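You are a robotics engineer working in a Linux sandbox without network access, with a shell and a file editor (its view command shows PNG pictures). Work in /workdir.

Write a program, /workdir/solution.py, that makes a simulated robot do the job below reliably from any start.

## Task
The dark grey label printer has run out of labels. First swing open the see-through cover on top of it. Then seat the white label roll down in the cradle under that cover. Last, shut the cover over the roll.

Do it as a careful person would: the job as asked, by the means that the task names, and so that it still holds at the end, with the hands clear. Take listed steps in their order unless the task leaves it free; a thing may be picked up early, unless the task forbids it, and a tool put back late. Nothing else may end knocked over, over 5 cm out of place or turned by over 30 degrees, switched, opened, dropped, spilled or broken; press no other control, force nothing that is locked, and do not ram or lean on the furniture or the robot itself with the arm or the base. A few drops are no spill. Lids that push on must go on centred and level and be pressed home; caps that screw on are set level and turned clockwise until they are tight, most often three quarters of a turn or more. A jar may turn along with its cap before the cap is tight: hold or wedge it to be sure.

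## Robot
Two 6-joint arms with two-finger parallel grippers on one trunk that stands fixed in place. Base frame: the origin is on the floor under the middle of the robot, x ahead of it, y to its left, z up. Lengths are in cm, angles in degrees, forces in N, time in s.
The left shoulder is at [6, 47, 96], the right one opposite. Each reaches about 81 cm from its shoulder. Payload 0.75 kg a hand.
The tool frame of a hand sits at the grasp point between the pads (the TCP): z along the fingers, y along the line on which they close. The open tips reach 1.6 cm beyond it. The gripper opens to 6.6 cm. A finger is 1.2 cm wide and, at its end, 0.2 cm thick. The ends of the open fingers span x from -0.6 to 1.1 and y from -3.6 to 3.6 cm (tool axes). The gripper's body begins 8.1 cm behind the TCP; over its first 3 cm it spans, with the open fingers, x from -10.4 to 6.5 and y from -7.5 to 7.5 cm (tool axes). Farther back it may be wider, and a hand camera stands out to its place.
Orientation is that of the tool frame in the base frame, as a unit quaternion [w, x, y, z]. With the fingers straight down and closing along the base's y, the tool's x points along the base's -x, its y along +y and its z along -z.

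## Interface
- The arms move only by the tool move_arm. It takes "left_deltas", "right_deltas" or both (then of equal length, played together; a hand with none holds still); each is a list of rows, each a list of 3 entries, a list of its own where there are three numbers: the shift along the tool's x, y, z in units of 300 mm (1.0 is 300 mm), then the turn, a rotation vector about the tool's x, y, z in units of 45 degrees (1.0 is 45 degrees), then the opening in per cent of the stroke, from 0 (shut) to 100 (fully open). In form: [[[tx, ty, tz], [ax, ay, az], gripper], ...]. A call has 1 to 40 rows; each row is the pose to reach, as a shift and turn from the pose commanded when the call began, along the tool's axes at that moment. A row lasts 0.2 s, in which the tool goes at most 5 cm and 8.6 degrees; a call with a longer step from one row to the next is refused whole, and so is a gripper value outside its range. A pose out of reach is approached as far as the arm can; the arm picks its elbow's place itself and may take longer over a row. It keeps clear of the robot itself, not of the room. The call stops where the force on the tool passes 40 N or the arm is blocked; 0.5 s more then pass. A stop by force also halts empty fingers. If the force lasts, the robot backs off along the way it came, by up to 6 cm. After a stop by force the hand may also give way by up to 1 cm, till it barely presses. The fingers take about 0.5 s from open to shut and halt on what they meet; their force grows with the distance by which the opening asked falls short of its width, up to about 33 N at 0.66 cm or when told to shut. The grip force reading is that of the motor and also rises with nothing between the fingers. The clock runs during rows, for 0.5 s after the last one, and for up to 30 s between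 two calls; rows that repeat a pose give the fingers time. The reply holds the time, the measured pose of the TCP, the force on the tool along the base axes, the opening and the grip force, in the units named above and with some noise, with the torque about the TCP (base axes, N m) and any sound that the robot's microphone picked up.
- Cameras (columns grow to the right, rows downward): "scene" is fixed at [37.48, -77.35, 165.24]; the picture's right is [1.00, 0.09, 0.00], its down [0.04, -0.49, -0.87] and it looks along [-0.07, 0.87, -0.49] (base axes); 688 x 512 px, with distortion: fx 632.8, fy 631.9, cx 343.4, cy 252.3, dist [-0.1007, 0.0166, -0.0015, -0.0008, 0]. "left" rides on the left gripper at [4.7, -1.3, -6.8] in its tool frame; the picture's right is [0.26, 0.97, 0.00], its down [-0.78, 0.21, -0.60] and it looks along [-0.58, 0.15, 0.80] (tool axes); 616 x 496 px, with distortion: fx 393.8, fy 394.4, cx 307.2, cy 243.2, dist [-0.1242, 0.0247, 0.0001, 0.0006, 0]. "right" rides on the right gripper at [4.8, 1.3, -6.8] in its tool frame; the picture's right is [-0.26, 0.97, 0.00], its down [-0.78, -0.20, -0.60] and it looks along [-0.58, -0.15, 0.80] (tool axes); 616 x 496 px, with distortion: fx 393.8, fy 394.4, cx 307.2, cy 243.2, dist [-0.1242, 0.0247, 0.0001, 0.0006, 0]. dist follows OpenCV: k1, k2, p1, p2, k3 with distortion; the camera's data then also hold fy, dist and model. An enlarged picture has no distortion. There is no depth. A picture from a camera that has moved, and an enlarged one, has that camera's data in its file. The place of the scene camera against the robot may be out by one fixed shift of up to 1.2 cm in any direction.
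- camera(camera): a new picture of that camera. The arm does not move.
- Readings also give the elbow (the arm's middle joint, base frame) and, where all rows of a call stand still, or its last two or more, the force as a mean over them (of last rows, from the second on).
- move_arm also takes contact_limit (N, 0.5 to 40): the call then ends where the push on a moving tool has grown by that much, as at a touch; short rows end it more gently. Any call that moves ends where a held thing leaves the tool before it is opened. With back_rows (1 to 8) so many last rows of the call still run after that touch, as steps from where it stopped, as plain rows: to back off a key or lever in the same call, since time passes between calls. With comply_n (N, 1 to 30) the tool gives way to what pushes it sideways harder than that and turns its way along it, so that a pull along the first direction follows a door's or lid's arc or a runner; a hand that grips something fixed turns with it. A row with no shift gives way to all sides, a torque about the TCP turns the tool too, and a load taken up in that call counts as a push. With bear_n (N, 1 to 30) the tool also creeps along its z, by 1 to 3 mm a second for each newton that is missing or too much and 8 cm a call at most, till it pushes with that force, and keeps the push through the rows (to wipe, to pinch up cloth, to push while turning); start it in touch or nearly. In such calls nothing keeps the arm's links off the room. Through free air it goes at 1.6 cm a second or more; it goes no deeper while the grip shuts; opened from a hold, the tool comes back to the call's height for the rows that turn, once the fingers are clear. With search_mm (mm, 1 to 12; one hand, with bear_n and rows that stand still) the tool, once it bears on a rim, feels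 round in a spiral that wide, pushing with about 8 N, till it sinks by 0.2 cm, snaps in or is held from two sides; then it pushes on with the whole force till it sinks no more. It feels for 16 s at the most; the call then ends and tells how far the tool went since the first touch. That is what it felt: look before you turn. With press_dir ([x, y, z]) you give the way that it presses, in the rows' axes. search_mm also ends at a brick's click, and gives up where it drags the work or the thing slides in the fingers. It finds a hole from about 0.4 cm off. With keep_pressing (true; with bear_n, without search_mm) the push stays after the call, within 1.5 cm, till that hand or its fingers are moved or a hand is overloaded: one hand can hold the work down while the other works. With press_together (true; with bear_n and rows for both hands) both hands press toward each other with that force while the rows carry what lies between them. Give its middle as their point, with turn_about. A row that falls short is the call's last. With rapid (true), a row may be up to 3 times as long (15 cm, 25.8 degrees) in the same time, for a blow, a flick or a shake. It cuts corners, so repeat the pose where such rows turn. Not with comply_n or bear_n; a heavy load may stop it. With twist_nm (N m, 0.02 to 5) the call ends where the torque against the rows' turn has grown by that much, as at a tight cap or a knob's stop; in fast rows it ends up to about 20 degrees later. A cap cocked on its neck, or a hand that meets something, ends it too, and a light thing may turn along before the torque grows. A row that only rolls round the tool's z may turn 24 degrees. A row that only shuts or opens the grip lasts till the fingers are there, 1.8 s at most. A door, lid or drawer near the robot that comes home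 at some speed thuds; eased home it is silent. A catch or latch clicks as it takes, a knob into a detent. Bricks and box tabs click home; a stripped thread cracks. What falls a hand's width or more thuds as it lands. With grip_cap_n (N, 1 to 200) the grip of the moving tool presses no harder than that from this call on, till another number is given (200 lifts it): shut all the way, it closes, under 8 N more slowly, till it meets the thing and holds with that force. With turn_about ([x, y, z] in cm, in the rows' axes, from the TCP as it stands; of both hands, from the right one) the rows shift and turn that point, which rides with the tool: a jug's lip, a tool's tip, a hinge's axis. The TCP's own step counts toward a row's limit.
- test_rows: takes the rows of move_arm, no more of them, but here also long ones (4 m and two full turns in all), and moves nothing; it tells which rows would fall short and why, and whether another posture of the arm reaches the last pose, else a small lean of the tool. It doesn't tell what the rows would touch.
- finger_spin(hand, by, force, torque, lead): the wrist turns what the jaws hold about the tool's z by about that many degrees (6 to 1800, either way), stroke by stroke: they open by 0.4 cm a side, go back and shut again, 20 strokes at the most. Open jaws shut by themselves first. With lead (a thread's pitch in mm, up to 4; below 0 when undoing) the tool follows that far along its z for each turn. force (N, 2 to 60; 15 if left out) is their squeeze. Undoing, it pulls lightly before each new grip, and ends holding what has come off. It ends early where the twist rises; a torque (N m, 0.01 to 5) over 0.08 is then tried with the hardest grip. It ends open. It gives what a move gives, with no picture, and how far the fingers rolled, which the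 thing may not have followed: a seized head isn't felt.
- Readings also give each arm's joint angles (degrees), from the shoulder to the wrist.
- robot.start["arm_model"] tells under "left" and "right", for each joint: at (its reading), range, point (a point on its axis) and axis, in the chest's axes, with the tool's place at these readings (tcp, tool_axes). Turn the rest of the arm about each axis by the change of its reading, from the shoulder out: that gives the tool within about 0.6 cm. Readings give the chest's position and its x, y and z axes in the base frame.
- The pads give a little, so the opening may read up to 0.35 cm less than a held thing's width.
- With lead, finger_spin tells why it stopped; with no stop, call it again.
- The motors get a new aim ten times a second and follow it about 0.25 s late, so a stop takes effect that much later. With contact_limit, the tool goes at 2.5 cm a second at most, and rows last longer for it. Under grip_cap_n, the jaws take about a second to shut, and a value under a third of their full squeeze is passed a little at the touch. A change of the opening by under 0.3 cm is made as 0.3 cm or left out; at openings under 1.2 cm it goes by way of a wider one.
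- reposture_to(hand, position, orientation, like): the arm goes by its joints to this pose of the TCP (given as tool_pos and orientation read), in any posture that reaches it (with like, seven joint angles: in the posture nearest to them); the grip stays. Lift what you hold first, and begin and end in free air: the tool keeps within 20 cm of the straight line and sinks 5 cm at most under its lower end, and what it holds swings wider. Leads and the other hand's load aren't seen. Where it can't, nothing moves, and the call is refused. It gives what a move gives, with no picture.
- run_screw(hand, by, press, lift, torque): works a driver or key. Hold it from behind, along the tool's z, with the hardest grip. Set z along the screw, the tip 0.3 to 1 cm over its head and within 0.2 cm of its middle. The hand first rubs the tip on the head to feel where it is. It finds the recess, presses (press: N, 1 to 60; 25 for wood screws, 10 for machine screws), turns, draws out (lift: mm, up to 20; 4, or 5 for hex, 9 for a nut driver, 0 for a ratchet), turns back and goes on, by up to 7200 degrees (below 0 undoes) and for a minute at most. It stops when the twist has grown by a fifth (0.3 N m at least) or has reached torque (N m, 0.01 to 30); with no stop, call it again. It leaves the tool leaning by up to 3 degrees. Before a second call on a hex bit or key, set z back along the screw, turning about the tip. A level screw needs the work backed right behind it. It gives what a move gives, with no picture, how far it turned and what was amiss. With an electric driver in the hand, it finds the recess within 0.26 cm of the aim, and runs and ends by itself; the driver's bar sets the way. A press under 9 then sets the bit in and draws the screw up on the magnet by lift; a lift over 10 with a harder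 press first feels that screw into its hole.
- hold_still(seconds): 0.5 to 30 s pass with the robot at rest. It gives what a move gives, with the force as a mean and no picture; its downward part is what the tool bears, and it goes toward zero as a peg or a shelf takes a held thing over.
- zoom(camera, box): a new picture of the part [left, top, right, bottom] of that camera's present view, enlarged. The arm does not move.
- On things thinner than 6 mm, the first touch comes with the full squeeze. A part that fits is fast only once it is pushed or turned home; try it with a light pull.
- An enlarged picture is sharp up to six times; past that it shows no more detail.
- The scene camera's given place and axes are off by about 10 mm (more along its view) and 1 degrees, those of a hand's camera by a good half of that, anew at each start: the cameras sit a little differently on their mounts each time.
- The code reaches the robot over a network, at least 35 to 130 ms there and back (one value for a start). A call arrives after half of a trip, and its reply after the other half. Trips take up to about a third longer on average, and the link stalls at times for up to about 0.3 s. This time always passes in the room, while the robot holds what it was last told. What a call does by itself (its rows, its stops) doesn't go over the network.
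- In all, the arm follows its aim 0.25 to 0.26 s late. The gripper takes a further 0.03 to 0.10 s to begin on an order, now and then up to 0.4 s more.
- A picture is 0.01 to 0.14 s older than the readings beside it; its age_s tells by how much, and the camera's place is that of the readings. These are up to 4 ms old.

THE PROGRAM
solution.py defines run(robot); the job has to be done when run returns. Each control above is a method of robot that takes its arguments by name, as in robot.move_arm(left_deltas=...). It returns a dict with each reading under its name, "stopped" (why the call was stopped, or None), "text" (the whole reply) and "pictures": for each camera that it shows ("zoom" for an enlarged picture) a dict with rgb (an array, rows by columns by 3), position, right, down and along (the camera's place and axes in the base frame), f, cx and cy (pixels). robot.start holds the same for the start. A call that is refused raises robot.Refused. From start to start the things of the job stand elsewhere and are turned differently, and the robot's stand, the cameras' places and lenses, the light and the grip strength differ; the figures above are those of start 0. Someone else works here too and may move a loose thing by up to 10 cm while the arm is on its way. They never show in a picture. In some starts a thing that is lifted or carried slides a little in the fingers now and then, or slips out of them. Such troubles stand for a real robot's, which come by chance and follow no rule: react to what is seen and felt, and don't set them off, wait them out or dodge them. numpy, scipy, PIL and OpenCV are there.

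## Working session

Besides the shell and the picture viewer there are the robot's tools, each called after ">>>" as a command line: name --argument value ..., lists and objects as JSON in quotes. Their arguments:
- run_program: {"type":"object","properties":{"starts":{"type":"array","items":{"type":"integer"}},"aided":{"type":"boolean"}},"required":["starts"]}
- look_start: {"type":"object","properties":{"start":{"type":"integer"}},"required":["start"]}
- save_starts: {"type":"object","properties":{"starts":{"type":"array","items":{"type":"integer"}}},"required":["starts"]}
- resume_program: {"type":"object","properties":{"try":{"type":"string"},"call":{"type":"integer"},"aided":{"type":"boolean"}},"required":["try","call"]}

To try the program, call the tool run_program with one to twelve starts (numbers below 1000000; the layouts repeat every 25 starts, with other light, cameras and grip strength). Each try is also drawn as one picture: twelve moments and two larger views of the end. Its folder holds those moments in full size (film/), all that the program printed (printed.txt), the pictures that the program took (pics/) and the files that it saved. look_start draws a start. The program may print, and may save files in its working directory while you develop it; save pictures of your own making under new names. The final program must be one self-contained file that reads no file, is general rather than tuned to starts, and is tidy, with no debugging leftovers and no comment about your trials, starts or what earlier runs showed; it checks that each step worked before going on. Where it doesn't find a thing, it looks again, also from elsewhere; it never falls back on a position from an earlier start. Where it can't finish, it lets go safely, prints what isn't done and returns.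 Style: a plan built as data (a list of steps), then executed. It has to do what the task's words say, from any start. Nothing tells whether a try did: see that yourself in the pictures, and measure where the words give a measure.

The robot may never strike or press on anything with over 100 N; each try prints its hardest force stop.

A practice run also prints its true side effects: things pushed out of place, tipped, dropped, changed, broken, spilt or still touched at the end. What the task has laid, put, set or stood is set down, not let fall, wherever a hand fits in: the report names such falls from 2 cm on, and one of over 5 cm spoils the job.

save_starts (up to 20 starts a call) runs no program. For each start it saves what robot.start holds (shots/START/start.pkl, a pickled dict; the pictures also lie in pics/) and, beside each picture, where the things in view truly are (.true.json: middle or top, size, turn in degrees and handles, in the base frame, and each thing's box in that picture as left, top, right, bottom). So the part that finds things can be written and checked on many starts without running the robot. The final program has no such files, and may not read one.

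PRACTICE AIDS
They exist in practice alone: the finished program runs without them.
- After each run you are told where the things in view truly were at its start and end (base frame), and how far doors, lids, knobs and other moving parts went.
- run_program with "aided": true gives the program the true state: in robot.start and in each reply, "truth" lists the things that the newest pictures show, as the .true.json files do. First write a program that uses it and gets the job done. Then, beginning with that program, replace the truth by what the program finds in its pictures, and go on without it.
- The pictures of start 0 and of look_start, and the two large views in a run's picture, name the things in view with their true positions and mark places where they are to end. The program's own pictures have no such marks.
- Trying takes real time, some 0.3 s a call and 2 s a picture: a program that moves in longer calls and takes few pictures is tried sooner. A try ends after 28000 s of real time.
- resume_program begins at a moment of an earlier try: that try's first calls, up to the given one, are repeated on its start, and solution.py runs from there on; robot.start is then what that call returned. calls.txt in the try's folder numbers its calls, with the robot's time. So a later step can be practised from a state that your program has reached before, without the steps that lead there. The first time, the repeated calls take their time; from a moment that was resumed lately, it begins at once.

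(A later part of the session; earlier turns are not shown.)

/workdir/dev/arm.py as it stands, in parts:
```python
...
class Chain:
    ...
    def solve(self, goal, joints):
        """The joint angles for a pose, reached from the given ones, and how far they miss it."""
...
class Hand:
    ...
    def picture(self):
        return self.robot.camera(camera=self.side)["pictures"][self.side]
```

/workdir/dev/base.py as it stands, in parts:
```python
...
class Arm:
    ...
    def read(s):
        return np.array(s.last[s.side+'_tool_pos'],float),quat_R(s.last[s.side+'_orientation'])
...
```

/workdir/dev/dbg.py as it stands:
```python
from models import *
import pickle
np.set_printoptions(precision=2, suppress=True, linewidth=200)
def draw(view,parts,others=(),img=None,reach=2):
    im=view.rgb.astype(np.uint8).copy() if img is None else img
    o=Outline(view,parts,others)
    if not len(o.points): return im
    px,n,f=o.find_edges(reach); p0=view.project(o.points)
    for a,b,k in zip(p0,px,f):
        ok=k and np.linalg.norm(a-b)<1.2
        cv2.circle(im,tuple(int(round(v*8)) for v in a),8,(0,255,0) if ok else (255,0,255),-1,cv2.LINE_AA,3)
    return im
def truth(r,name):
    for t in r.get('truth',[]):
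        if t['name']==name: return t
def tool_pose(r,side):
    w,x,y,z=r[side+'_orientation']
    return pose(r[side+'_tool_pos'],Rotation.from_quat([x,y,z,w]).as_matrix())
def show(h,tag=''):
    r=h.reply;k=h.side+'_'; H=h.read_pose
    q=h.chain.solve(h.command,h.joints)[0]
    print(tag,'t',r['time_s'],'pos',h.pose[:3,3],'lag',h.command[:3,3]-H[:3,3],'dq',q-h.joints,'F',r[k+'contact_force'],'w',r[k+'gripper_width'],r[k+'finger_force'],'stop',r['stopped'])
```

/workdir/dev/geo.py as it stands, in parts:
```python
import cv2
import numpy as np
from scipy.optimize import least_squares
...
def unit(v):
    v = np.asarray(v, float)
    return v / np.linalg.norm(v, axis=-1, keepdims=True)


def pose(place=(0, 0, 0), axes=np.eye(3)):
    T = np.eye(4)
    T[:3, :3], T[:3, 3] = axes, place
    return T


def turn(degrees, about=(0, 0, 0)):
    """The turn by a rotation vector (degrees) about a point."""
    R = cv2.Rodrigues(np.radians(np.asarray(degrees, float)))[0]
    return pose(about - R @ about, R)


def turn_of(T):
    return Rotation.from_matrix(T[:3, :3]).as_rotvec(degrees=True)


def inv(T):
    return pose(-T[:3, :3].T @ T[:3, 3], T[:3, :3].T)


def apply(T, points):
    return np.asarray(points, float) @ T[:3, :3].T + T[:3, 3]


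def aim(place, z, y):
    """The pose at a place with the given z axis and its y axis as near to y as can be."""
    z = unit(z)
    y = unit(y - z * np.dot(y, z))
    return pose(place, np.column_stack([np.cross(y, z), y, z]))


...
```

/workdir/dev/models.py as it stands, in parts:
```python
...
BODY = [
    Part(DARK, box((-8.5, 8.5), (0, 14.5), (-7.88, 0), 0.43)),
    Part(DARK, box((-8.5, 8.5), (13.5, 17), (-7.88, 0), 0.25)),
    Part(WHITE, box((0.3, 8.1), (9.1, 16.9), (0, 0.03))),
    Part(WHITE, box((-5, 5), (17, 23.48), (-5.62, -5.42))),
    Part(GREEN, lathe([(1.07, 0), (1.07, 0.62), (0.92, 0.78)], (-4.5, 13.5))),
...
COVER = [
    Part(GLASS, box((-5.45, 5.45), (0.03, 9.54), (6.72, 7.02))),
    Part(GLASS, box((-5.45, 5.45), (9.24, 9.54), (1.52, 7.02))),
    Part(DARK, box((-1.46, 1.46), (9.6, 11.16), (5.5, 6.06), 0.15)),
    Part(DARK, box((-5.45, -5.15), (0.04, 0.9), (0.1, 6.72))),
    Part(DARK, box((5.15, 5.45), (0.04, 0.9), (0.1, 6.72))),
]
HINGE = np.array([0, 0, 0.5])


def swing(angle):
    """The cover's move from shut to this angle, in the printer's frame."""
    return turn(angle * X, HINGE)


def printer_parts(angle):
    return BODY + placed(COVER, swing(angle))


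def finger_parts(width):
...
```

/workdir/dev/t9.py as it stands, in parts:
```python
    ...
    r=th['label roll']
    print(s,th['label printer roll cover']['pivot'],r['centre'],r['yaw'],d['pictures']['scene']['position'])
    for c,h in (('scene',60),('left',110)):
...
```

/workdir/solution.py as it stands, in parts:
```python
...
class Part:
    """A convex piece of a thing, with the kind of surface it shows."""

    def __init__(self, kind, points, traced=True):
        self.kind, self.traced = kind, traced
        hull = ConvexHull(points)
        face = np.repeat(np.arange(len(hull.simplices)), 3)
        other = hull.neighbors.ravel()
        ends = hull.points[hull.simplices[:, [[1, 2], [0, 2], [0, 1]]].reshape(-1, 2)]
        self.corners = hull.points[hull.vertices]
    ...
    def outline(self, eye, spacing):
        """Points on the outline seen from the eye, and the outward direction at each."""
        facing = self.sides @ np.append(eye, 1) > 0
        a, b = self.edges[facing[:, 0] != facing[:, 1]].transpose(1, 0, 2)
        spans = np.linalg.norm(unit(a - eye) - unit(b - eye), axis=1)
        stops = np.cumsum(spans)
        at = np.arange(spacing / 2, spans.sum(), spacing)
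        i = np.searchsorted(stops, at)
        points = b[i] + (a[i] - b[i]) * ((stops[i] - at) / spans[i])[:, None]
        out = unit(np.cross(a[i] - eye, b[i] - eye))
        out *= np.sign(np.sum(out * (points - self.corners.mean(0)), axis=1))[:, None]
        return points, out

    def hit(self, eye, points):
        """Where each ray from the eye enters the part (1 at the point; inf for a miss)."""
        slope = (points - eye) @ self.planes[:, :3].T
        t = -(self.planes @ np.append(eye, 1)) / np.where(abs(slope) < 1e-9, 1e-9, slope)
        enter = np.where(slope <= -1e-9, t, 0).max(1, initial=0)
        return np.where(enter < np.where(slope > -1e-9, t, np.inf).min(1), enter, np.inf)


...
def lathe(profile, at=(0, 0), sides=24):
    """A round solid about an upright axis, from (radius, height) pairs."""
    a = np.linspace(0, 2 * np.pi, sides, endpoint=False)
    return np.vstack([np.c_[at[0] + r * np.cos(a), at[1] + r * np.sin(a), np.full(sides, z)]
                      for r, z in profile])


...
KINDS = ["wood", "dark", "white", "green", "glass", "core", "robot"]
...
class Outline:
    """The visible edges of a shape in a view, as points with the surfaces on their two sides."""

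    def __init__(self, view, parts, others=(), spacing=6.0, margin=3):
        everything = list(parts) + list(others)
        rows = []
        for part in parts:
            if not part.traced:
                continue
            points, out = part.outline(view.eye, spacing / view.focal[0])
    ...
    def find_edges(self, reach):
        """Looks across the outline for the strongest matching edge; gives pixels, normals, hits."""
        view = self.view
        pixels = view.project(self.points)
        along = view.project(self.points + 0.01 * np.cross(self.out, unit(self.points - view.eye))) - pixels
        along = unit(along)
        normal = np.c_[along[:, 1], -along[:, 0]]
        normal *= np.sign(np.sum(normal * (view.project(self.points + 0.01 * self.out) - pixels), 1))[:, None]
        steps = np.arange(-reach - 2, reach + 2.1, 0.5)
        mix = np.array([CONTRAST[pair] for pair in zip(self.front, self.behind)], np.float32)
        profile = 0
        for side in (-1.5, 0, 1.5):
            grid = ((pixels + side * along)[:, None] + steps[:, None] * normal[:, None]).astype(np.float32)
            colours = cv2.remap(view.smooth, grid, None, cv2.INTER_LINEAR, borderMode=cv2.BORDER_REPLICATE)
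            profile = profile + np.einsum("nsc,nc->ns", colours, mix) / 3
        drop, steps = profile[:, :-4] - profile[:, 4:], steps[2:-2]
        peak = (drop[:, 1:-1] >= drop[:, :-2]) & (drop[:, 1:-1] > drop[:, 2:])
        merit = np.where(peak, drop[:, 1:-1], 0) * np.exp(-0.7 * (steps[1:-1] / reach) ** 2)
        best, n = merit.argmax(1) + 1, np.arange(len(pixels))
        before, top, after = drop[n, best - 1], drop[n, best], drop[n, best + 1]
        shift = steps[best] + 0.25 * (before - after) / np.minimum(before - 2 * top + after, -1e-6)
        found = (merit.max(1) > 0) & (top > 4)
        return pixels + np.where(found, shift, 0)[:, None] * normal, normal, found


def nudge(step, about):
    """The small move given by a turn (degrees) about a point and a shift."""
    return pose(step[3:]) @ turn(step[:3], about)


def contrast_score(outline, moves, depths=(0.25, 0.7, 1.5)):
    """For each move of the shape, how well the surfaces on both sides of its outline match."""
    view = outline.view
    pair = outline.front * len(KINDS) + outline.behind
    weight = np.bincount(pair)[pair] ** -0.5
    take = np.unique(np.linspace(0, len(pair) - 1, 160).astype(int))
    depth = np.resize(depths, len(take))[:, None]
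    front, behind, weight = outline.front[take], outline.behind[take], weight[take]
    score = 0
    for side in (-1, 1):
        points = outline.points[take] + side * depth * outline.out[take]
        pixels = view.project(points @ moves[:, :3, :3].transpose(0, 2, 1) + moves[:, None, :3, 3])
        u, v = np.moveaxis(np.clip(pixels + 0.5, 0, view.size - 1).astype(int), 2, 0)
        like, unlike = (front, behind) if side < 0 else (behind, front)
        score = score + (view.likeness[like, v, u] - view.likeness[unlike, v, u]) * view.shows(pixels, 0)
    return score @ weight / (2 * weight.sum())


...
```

```bash
cd /workdir/dev; cat > vis.py <<'E'
from geo import *

# ---------------------------------------------------------------- shapes

WOOD, DARK, WHITE, GREEN, GLASS, CORE, ROBOT = KINDS = range(7)


class Part:
    """A convex piece of a thing, with the kind of surface it shows."""

    def __init__(self, kind, points, traced=True):
        self.kind, self.traced = kind, traced
        hull = ConvexHull(points)
        face = np.repeat(np.arange(len(hull.simplices)), 3)
        other = hull.neighbors.ravel()
        ends = hull.points[hull.simplices[:, [[1, 2], [0, 2], [0, 1]]].reshape(-1, 2)]
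        self.corners = hull.points[hull.vertices]
        self.edges = ends[face < other]
        self.sides = hull.equations[np.c_[face, other][face < other]]
        self.planes = np.unique(hull.equations.round(5), axis=0)

    def moved(self, T):
        part = copy.copy(self)
        part.corners, part.edges = apply(T, self.corners), apply(T, self.edges)
        part.sides, part.planes = self.sides @ inv(T), self.planes @ inv(T)
        return part

    def outline(self, eye, spacing):
        """Points on the outline seen from the eye, and the outward direction at each."""
        facing = self.sides @ np.append(eye, 1) > 0
        a, b = self.edges[facing[:, 0] != facing[:, 1]].transpose(1, 0, 2)
        spans = np.linalg.norm(unit(a - eye) - unit(b - eye), axis=1)
        stops = np.cumsum(spans)
        at = np.arange(spacing / 2, spans.sum(), spacing)
        i = np.searchsorted(stops, at)
        points = b[i] + (a[i] - b[i]) * ((stops[i] - at) / spans[i])[:, None]
        out = unit(np.cross(a[i] - eye, b[i] - eye))
        out *= np.sign(np.sum(out * (points - self.corners.mean(0)), axis=1))[:, None]
        return points, out

    def hit(self, eye, points):
        """Where each ray from the eye enters the part (1 at the point; inf for a miss)."""
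        slope = (points - eye) @ self.planes[:, :3].T
        t = -(self.planes @ np.append(eye, 1)) / np.where(abs(slope) < 1e-9, 1e-9, slope)
        enter = np.where(slope <= -1e-9, t, 0).max(1, initial=0)
        return np.where(enter < np.where(slope > -1e-9, t, np.inf).min(1), enter, np.inf)

    def distance(self, points):
        """About how far each point is outside the part."""
        return (points @ self.planes[:, :3].T + self.planes[:, 3]).max(-1)


def box(xs, ys, zs, rounding=0.0):
    corners = np.array([[x, y, z] for x in xs for y in ys for z in zs], float)
    if not rounding:
        return corners
    octant = unit([[1, 0, 0], [0, 1, 0], [0, 0, 1], [2, 1, 0], [1, 2, 0],
                   [2, 0, 1], [1, 0, 2], [0, 2, 1], [0, 1, 2]])
    signs = np.sign(corners - corners.mean(0))
    return (corners[:, None] + rounding * signs[:, None] * (octant - 1)).reshape(-1, 3)


def lathe(profile, at=(0, 0), sides=24):
    """A round solid about an upright axis, from (radius, height) pairs."""
    a = np.linspace(0, 2 * np.pi, sides, endpoint=False)
    return np.vstack([np.c_[at[0] + r * np.cos(a), at[1] + r * np.sin(a), np.full(sides, z)]
                      for r, z in profile])


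def placed(parts, T):
    return [part.moved(T) for part in parts]


def middle_of(parts):
    corners = np.vstack([part.corners for part in parts])
    return (corners.min(0) + corners.max(0)) / 2


# ---------------------------------------------------------------- pictures

# For a surface in front of another: the mix of red, green and blue that is higher in front.
CONTRAST = {
    (DARK, WOOD): (-1.0, 0.0, 0.8), (DARK, WHITE): (-0.3, -0.3, -0.3),
    (GLASS, WOOD): (-1.0, 0.0, 0.9), (GLASS, WHITE): (-0.6, -0.3, 0.0),
    (WHITE, WOOD): (-0.3, 0.2, 0.8), (WHITE, DARK): (0.3, 0.3, 0.3),
    (WHITE, GLASS): (0.3, 0.3, 0.3), (WHITE, ROBOT): (0.3, 0.3, 0.3),
    (GREEN, DARK): (-0.4, 1.0, -0.6), (CORE, WHITE): (-0.1, -0.3, -0.6),
    (ROBOT, WOOD): (-0.7, -0.3, 0.0),
}


def ramp(value, low, high):
    return np.clip((value - low) / (high - low), 0, 1)


def camera_pose(picture):
    return aim(picture["position"], picture["along"], picture["down"])


class View:
    """A picture with its lens, the pose of its camera and the things known to be in its way."""

    def __init__(self, picture, at=None, others=()):
        self.smooth = cv2.GaussianBlur(np.asarray(picture["rgb"], np.float32), (0, 0), 1.0)
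        self.size = np.array(self.smooth.shape[1::-1])
        self.focal = np.array([picture["f"], picture.get("fy", picture["f"])], float)
        self.middle = np.array([picture["cx"], picture["cy"]], float)
        self.dist = np.array(picture.get("dist", np.zeros(5)), float)
        self.pose = camera_pose(picture) if at is None else at
        self.others = list(others)

    @functools.cached_property
    def likeness(self):
        """How much each pixel looks like each kind of surface, judged against the bench's wood."""
        r, g, b = np.moveaxis(np.log(self.smooth + 8), 2, 0)
        tones = np.stack([r - b, g - (r + b) / 2, g])
        bench = (tones[0] > 0.35) & (abs(tones[1]) < 0.17) & (g > 3.9)
        usual = np.median(tones[:, bench], axis=1) if bench.mean() > 0.03 else np.array([0.62, 0.05, 4.75])
        warm, green, bright = tones - usual[:, None, None]
        untinted = ramp(-abs(green), -0.25, -0.12)
        grey = ramp(-warm, 0.15, 0.4) * untinted
        white = grey * ramp(bright, -0.15, 0.2)
        maps = {WOOD: untinted - grey, DARK: grey - white, WHITE: white, GREEN: ramp(green, 0.2, 0.4),
                GLASS: grey - 0.5 * white, CORE: 1 - white, ROBOT: ramp(-bright, 0.2, 0.6)}
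        return np.stack([maps[kind] for kind in KINDS])

    @property
    def eye(self):
        return self.pose[:3, 3]

    def project(self, points):
        local = apply(inv(self.pose), points)
        depth = np.maximum(local[..., 2], 1e-3)
        x, y = np.clip(local[..., 0] / depth, -1.4, 1.4), np.clip(local[..., 1] / depth, -1.4, 1.4)
        k1, k2, p1, p2, k3 = self.dist
        r = x * x + y * y
        gain = 1 + r * (k1 + r * (k2 + r * k3))
        bent = np.stack([x * gain + 2 * p1 * x * y + p2 * (r + 2 * x * x),
                         y * gain + 2 * p2 * x * y + p1 * (r + 2 * y * y)], axis=-1)
        return bent * self.focal + self.middle

    def shows(self, pixels, margin=2):
        return np.all((pixels >= margin) & (pixels < self.size - 1 - margin), axis=-1)

    def sample(self, kinds, points):
        """The likeness to these kinds at the points, and 0 outside the picture."""
        pixels = self.project(points)
        u, v = np.moveaxis(np.clip(pixels + 0.5, 0, self.size - 1).astype(int), -1, 0)
        return self.likeness[kinds, v, u] * self.shows(pixels, 0)


class Outline:
    """The visible edges of a shape in a view, as points with the surfaces on their two sides."""

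    def __init__(self, view, parts, others=(), margin=3):
        everything = [*parts, *others, *view.others]
        rows = []
        for part in (part for part in parts if part.traced):
            points, out = part.outline(view.eye, min(6, view.focal[0] / 150) / view.focal[0]
                                       if len(part.corners) < 0 else 6 / view.focal[0])
            inside = view.shows(view.project(points), margin)
            points, out = points[inside], out[inside]
            aside = 2 * out * np.linalg.norm(points - view.eye, axis=1)[:, None] / view.focal[0]
            behind, nearest = np.full(len(points), WOOD), np.full(len(points), np.inf)
            free = np.ones(len(points), bool)
            for other in (other for other in everything if other is not part):
                at = other.hit(view.eye, points + aside)
                free &= np.minimum(at, other.hit(view.eye, points - aside)) > 1 - 8 / view.focal[0]
                behind, nearest = np.where(at < nearest, other.kind, behind), np.minimum(at, nearest)
            free &= np.array([(part.kind, kind) in CONTRAST for kind in behind], bool)
            rows.append((points[free], out[free], np.full(free.sum(), part.kind), behind[free]))
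        self.view = view
        self.points, self.out, self.front, self.behind = map(np.concatenate, zip(*rows))

    def score(self, moves, depths=(0.25, 0.7, 1.5)):
        """For each move of the shape, how well the surfaces on both sides of its outline match."""
        if len(self.points) < 10:
            return np.zeros(len(moves))
        pair = self.front * len(KINDS) + self.behind
        take = np.unique(np.linspace(0, len(pair) - 1, 150).astype(int))
        weight = np.bincount(pair)[pair[take]] ** -0.3
        across = self.out[take] * np.resize(depths, len(take))[:, None]
        score = 0
        for side in (-1, 1):
            points = (self.points[take] + side * across) @ moves[:, :3, :3].transpose(0, 2, 1) + moves[:, None, :3, 3]
            score += side * (self.view.sample(self.behind[take], points) - self.view.sample(self.front[take], points))
        return score @ weight / (2 * weight.sum())

    def find_edges(self, reach):
        """Looks across the outline for the strongest matching edge; gives offsets, normals, hits."""
        view = self.view
        pixels = view.project(self.points)
        along = unit(view.project(self.points + 0.01 * np.cross(self.out, unit(self.points - view.eye))) - pixels)
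        normal = np.c_[along[:, 1], -along[:, 0]]
        normal *= np.sign(np.sum(normal * (view.project(self.points + 0.01 * self.out) - pixels), 1))[:, None]
        steps = np.arange(-reach - 2, reach + 2.1, 0.5)
        mix = np.array([CONTRAST[pair] for pair in zip(self.front, self.behind)], np.float32)
        profile = 0
        for side in (-1.5, 0, 1.5):
            grid = ((pixels + side * along)[:, None] + steps[:, None] * normal[:, None]).astype(np.float32)
            colours = cv2.remap(view.smooth, grid, None, cv2.INTER_LINEAR, borderMode=cv2.BORDER_REPLICATE)
            profile += np.einsum("nsc,nc->ns", colours, mix) / 3
        drop, steps = profile[:, :-4] - profile[:, 4:], steps[2:-2]
        peak = (drop[:, 1:-1] >= drop[:, :-2]) & (drop[:, 1:-1] > drop[:, 2:])
        merit = np.where(peak, drop[:, 1:-1], 0) * np.exp(-0.7 * (steps[1:-1] / reach) ** 2)
        best, n = merit.argmax(1) + 1, np.arange(len(pixels))
        before, top, after = drop[n, best - 1], drop[n, best], drop[n, best + 1]
        offset = steps[best] + 0.25 * (before - after) / np.minimum(before - 2 * top + after, -1e-6)
        return offset, normal, (merit.max(1) > 0) & (top > 4)


def search(view, parts, T, spread, others=(), tries=2000):
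    """The pose near T that matches the view best, and its score.

    The spread gives the likely turns about and shifts along the shape's own axes."""
    about = middle_of(parts)
    outline = Outline(view, placed(parts, T), others, margin=-60)
    random = np.random.default_rng(0)
    steps = random.normal(size=(tries, 6))
    for i in range(9):
        moves = np.tile(np.eye(4), (len(steps), 1, 1))
        moves[:, :3, :3] = Rotation.from_rotvec((steps * spread)[:, :3], degrees=True).as_matrix()
        moves[:, :3, 3] = (steps * spread)[:, 3:] + about - moves[:, :3, :3] @ about
        score = outline.score(T @ moves @ inv(T)) - 0.004 * np.sum(steps ** 2, axis=1)
        order = np.argsort(-score)[:tries // 80]
        near = np.repeat(steps[order], 24, axis=0)
        steps = np.vstack([steps[order], near + random.normal(size=near.shape) * 0.4 * 0.72 ** i])
    return T @ moves[order[0]], score[order[0]]


def refine(views, parts, T, spread, others=(), anchor=None, about=None, reaches=(10, 6, 4, 3, 2)):
    """Lays the shape's outline on the edges in the views, staying within about the spread of the anchor.

    Gives the pose and the share of the outline that lies on edges."""
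    anchor = T if anchor is None else anchor
    about = middle_of(parts) if about is None else about
    firmness = np.maximum(spread, 1e-3) ** -2.0
    for reach in reaches:
        slopes, misses, count = [], [], 0
        for view in views:
            outline = Outline(view, placed(parts, T), others)
            if len(outline.points):
                offsets, normals, found = outline.find_edges(reach)
                points, now = outline.points, view.project(outline.points)
                slope = np.stack([np.sum((view.project(points + 1e-3 * axis) - now) * normals, 1) / 1e-3
                                  for axis in T[:3, :3].T], axis=1)
                slopes.append(np.c_[np.radians(np.cross(apply(inv(T), points) - about, slope)), slope][found])
                misses.append(offsets[found])
                count += len(found)
        if sum(map(len, misses)) < 12:
            return T, 0.0
        slopes, misses = np.vstack(slopes), np.concatenate(misses)
        strayed = np.r_[turn_of(inv(anchor) @ T), about - apply(inv(T) @ anchor, about)]
        step = np.zeros(6)
        for _ in range(12):
            weighted = slopes.T * 0.25 / (1 + ((misses - slopes @ step) / (0.3 * reach)) ** 2)
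            step = np.linalg.solve(weighted @ slopes + np.diag(firmness), weighted @ misses - firmness * strayed)
        T = T @ nudge(step, about)
    return T, np.sum(abs(misses - slopes @ step) < 1.2) / count


def fit(view, parts, T, spread, others=()):
    """Searches for the shape near T and refines it; gives the pose and the share that fits."""
    found, score = search(view, parts, T, spread, others)
    found, share = refine([view], parts, found, spread, others, anchor=T)
    return found, share if score > 0.2 else 0.0
E
python3 - <<'E'
s=open('vis.py').read()
s=s.replace('''part.outline(view.eye, min(6, view.focal[0] / 150) / view.focal[0]
                                       if len(part.corners) < 0 else 6 / view.focal[0])''','part.outline(view.eye, 5 / view.focal[0])')
open('vis.py','w').write(s)
s=open('geo.py').read()
s=s.replace('import cv2\n','import copy\nimport functools\nimport itertools\n\nimport cv2\n')
s=s.replace('''    y = unit(y - z * np.dot(y, z))''','''    y = unit(np.asarray(y, float) - z * np.dot(y, z))''')
s=s.replace('''def turn_of(T):''','''def nudge(step, about=(0, 0, 0)):
    """The small move given by a turn (degrees) about a point and a shift."""
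    return pose(step[3:]) @ turn(step[:3], about)


def turn_of(T):''')
open('geo.py','w').write(s)
s=open('models.py').read()
s=s.replace('''HINGE = np.array([0, 0, 0.5])
''','''HINGE = np.array([0, 0, 0.5])
PRINTER_HEIGHT = 8.5  # of its top over the bench

# The roll's frame: the origin in its middle, x along its axis.
ROLL_RADIUS, ROLL_HALF = 3.1, 4.0
ROLL = placed([
    Part(WHITE, lathe([(ROLL_RADIUS, -ROLL_HALF), (ROLL_RADIUS, ROLL_HALF)], sides=48)),
    Part(CORE, lathe([(1.25, -ROLL_HALF - 0.01), (1.25, -ROLL_HALF)], sides=36)),
    Part(CORE, lathe([(1.25, ROLL_HALF + 0.01), (1.25, ROLL_HALF)], sides=36)),
], turn(90 * Y))
SEAT = np.array([0, 4.8, ROLL_RADIUS])  # the seated roll's middle in the printer's frame
''')
open('models.py','w').write(s)
s=open('dbg.py').read()
s=s.replace("im=view.rgb.astype(np.uint8).copy()","im=view.smooth.astype(np.uint8).copy()").replace("px,n,f=o.find_edges(reach); p0=view.project(o.points)","off,n,f=o.find_edges(reach); p0=view.project(o.points); px=p0+off[:,None]*n")
open('dbg.py','w').write(s)
E
cat > see.py <<'E'
from models import *

# ---------------------------------------------------------------- finding things

WORK_AREA = (22, 64), (-30, 66)  # the part of the bench that the arm can work on
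BENCH_GUESS = 90.0
ON_BENCH = np.array([1.5, 1.5, 8.0, 3.0, 3.0, 1.5])
ROLL_SPREAD = np.array([0.0, 3.0, 8.0, 1.0, 1.0, 0.5])


def grid(xs, ys, step, z):
    return box(np.arange(xs[0], xs[1] + 0.1, step), np.arange(ys[0], ys[1] + 0.1, step), (z,))


def scan_for_printer(view, bench, angle):
    """Looks for the printer all over the work area; gives its pose and the score."""
    parts, shifts = printer_parts(angle), np.array([pose(p) for p in grid((-6, 6), (-6, 6), 1.5, 0)])
    best = []
    for place, yaw in itertools.product(grid((30, 58), (-26, 44), 14, bench + PRINTER_HEIGHT), (-25, 0, 25)):
        T = pose(place) @ turn(yaw * Z)
        score = Outline(view, placed(parts, T), margin=-60).score(shifts, depths=(0.8, 1.6))
        best.append((score.max(), shifts[score.argmax()] @ T))
    best.sort(key=lambda row: -row[0])
    return max((search(view, parts, T, ON_BENCH) for _, T in best[:3]), key=lambda row: row[1])


def cover_angle(views, printer, others=()):
    """How far the cover is open, and the share of its outline that fits."""
    others = placed(BODY, printer) + list(others)
    angles = np.arange(0, 91, 3)
    scores = [sum(Outline(view, placed(COVER, printer @ swing(angle)), others).score(np.eye(4)[None], (0.3, 0.6))[0]
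                  for view in views) for angle in angles]
    T, share = refine(views, COVER, printer @ swing(angles[np.argmax(scores)]), [6, 0, 0, 0, 0, 0], others,
                      about=HINGE, reaches=(6, 4, 3, 2))
    return turn_of(inv(printer) @ T)[0], share


def scan_for_roll(view, levels, others, area=WORK_AREA):
    """Looks for the roll, lying or standing on any of these levels; gives its pose or None."""
    ball = 2.2 * unit(box((-1, 0, 1), (-1, 0, 1), (-1, 0, 1))[np.arange(27) != 13])
    found = []
    for level in levels:
        places = grid(*area, 1.0, level + ROLL_RADIUS)
        hidden = np.min([part.hit(view.eye, places) for part in [*others, *view.others]], axis=0) < 1
        whiteness = view.sample(WHITE, places[:, None] + ball).mean(1)
        ring = view.sample(WHITE, places[:, None] + 3.2 * ball).mean(1)
        merit = np.where(hidden, 0, whiteness - 0.7 * ring)
        for _ in range(3):
            place = places[merit.argmax()]
            if merit.max() < 0.25:
                break
            merit[np.linalg.norm(places - place, axis=1) < 6] = 0
            guesses = [pose(place) @ turn(yaw * Z) for yaw in range(0, 180, 22)]
            guesses.append(pose(place + (ROLL_HALF - ROLL_RADIUS) * Z) @ turn(90 * Y))
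            for guess in guesses:
                T, score = search(view, ROLL, guess, ROLL_SPREAD, others, tries=400)
                found.append((score, T))
    found.sort(key=lambda row: -row[0])
    rated = [(score, *refine([view], ROLL, T, ROLL_SPREAD, others, reaches=(5, 3, 2))) for score, T in found[:4]]
    score, T, share = max(rated, key=lambda row: row[0] + row[2], default=(0, None, 0))
    return (T, score, share)
E
cat > t11.py <<'E'
import sys,json,time
from see import *
from dbg import *
for s in range(20):
    d=pickle.load(open(f'../shots/{s}/start.pkl','rb'))
    th={}
    for c in ('scene','left'):
        for t in json.load(open(f'../shots/{s}/pics/000_{c}.true.json'))['things']: th[t['name']]=t
    r=th['label roll']; P=np.array(th['label printer roll cover']['pivot'])-HINGE
    v=View(d['pictures']['scene']); t0=time.time()
    T,sc=scan_for_printer(v,90,0); T,sh=refine([v],printer_parts(0),T,ON_BENCH); t1=time.time()
    a=cover_angle([v],T); t2=time.time()
    Pw=pose(T[:3,3])@turn(turn_of(T)[2]*Z); v.pose=Pw@inv(T)@v.pose
    R,rs,rh=scan_for_roll(v,[Pw[2,3]-8.5],placed(printer_parts(0),Pw)); t3=time.time()
    e=apply(pose(P)@inv(Pw),R[:3,3])-r['centre']; ya=(np.degrees(np.arctan2(R[1,0],R[0,0]))-r['yaw']+90)%180-90
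    print(s,'%.2f %.2f'%(sc,sh),T[:3,3]-P,turn_of(T),'cover %.1f %.2f'%a,'roll %.2f %.2f'%(rs,rh),e,'%.1f'%ya,'t %.1f %.1f %.1f'%(t1-t0,t2-t1,t3-t2))
E
export OMP_NUM_THREADS=1; python3 t11.py
```

```text
0 0.82 0.92 [0.86 1.69 1.35] [ 0.7  -0.73 -0.26] cover -0.1 1.00 roll 0.75 1.00 [-0.04  1.57 -0.7 ] 0.7 t 1.8 0.2 0.7
1 0.80 0.94 [1.8  0.97 0.37] [ 0.1   0.03 -0.03] cover 9.2 0.94 roll 0.84 1.00 [-0.04  0.28 -0.34] 0.5 t 1.3 0.2 0.6
2 0.81 0.78 [0.93 0.43 0.51] [-0.08  0.11 -0.8 ] cover 1.1 0.95 roll 0.87 1.00 [-0.17  0.38 -0.41] -0.4 t 1.9 0.2 0.6
3 0.83 0.87 [-1.19  0.99  0.53] [ 0.04 -0.67  0.1 ] cover -0.0 0.90 roll 0.95 1.00 [ 0.23  0.97 -0.39] -1.2 t 1.2 0.1 0.4
4 0.78 0.78 [-0.87 -1.03  0.75] [0.24 0.45 0.56] cover 0.1 0.89 roll 0.93 1.00 [ 0.12 -0.21  0.16] 1.1 t 1.8 0.2 0.7
5 0.83 0.91 [ 0.48  1.04 -0.21] [ 0.35 -0.54  0.3 ] cover -0.2 1.00 roll 0.76 0.98 [ 0.29 -0.01  0.2 ] -0.3 t 1.9 0.1 0.5
6 0.83 0.99 [0.5  0.03 1.75] [ 0.13 -1.15  0.24] cover 1.3 0.93 roll 0.95 1.00 [ 0.23  0.62 -0.52] -0.6 t 1.3 0.2 0.7
7 0.80 0.80 [ 1.95  1.54 -1.85] [ 0.91 -0.75 -0.01] cover -0.1 1.00 roll 0.94 1.00 [-0.04  0.12 -0.14] -0.7 t 1.9 0.2 0.6
8 0.79 0.88 [ 0.32 -1.97  0.16] [-0.41  0.55 -0.27] cover 0.0 0.88 roll 0.92 1.00 [ 0.17 -0.01 -0.37] -2.6 t 1.4 0.2 0.9
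9 0.80 0.79 [ 1.99  0.86 -0.06] [ 0.57 -0.68 -0.54] cover -0.1 0.84 roll 0.80 1.00 [ -2.04 -13.16   0.04] -10.0 t 2.0 0.1 0.6
10 0.81 0.83 [ 3.58 -1.7   0.43] [ 0.07 -1.26  0.78] cover -0.0 0.86 roll 0.91 1.00 [ 0.11  0.02 -0.04] 0.1 t 1.8 0.2 0.7
11 0.82 0.89 [-0.16 -1.24  1.04] [-0.68  0.21  0.67] cover -0.2 0.97 roll 0.73 1.00 [ 0.12 -0.05 -0.07] -0.4 t 1.9 0.2 0.6
12 0.81 0.87 [-1.7   0.09  0.5 ] [0.42 0.82 0.02] cover -0.0 0.87 roll 0.81 1.00 [-0.32 -0.09 -0.95] -0.6 t 1.6 0.1 0.7
13 0.80 0.81 [-0.99 -0.65  0.11] [-0.1   0.48  0.52] cover -0.3 1.00 roll 0.95 0.93 [  1.11 -26.27   0.22] 20.8 t 1.8 0.1 0.5
14 0.79 0.80 [-1.95 -0.8   1.28] [-0.43  0.78  0.53] cover -0.1 1.00 roll 0.69 1.00 [-0.08  0.07 -0.27] 0.4 t 1.7 0.2 0.7
15 0.81 0.83 [1.84 0.81 1.71] [ 0.28 -0.73 -0.82] cover 0.1 0.97 roll 0.83 1.00 [0.15 0.09 0.27] -1.1 t 1.8 0.1 0.7
16 0.82 0.80 [0.39 1.69 0.36] [ 0.47  0.24 -0.  ] cover -0.1 0.97 roll 0.94 1.00 [0.03 0.04 0.04] 0.0 t 1.7 0.1 0.7
17 0.83 0.89 [1.1  1.62 1.39] [ 0.53 -0.59 -0.31] cover -0.1 0.88 roll 0.92 0.97 [ 0.09  0.02 -0.09] -0.2 t 2.0 0.2 0.5
18 0.79 0.82 [ 0.57 -0.97 -0.31] [-0.19 -0.28  0.74] cover 68.6 0.81 roll 0.97 1.00 [ 0.25 -0.68  0.58] 2.1 t 1.4 0.2 0.7
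19 0.75 0.86 [-0.76  0.1   0.15] [-0.18 -0.34  0.73] cover 0.1 0.94 roll 0.75 0.81 [-0.33  1.58 -0.73] 11.6 t 1.6 0.1 0.7
```

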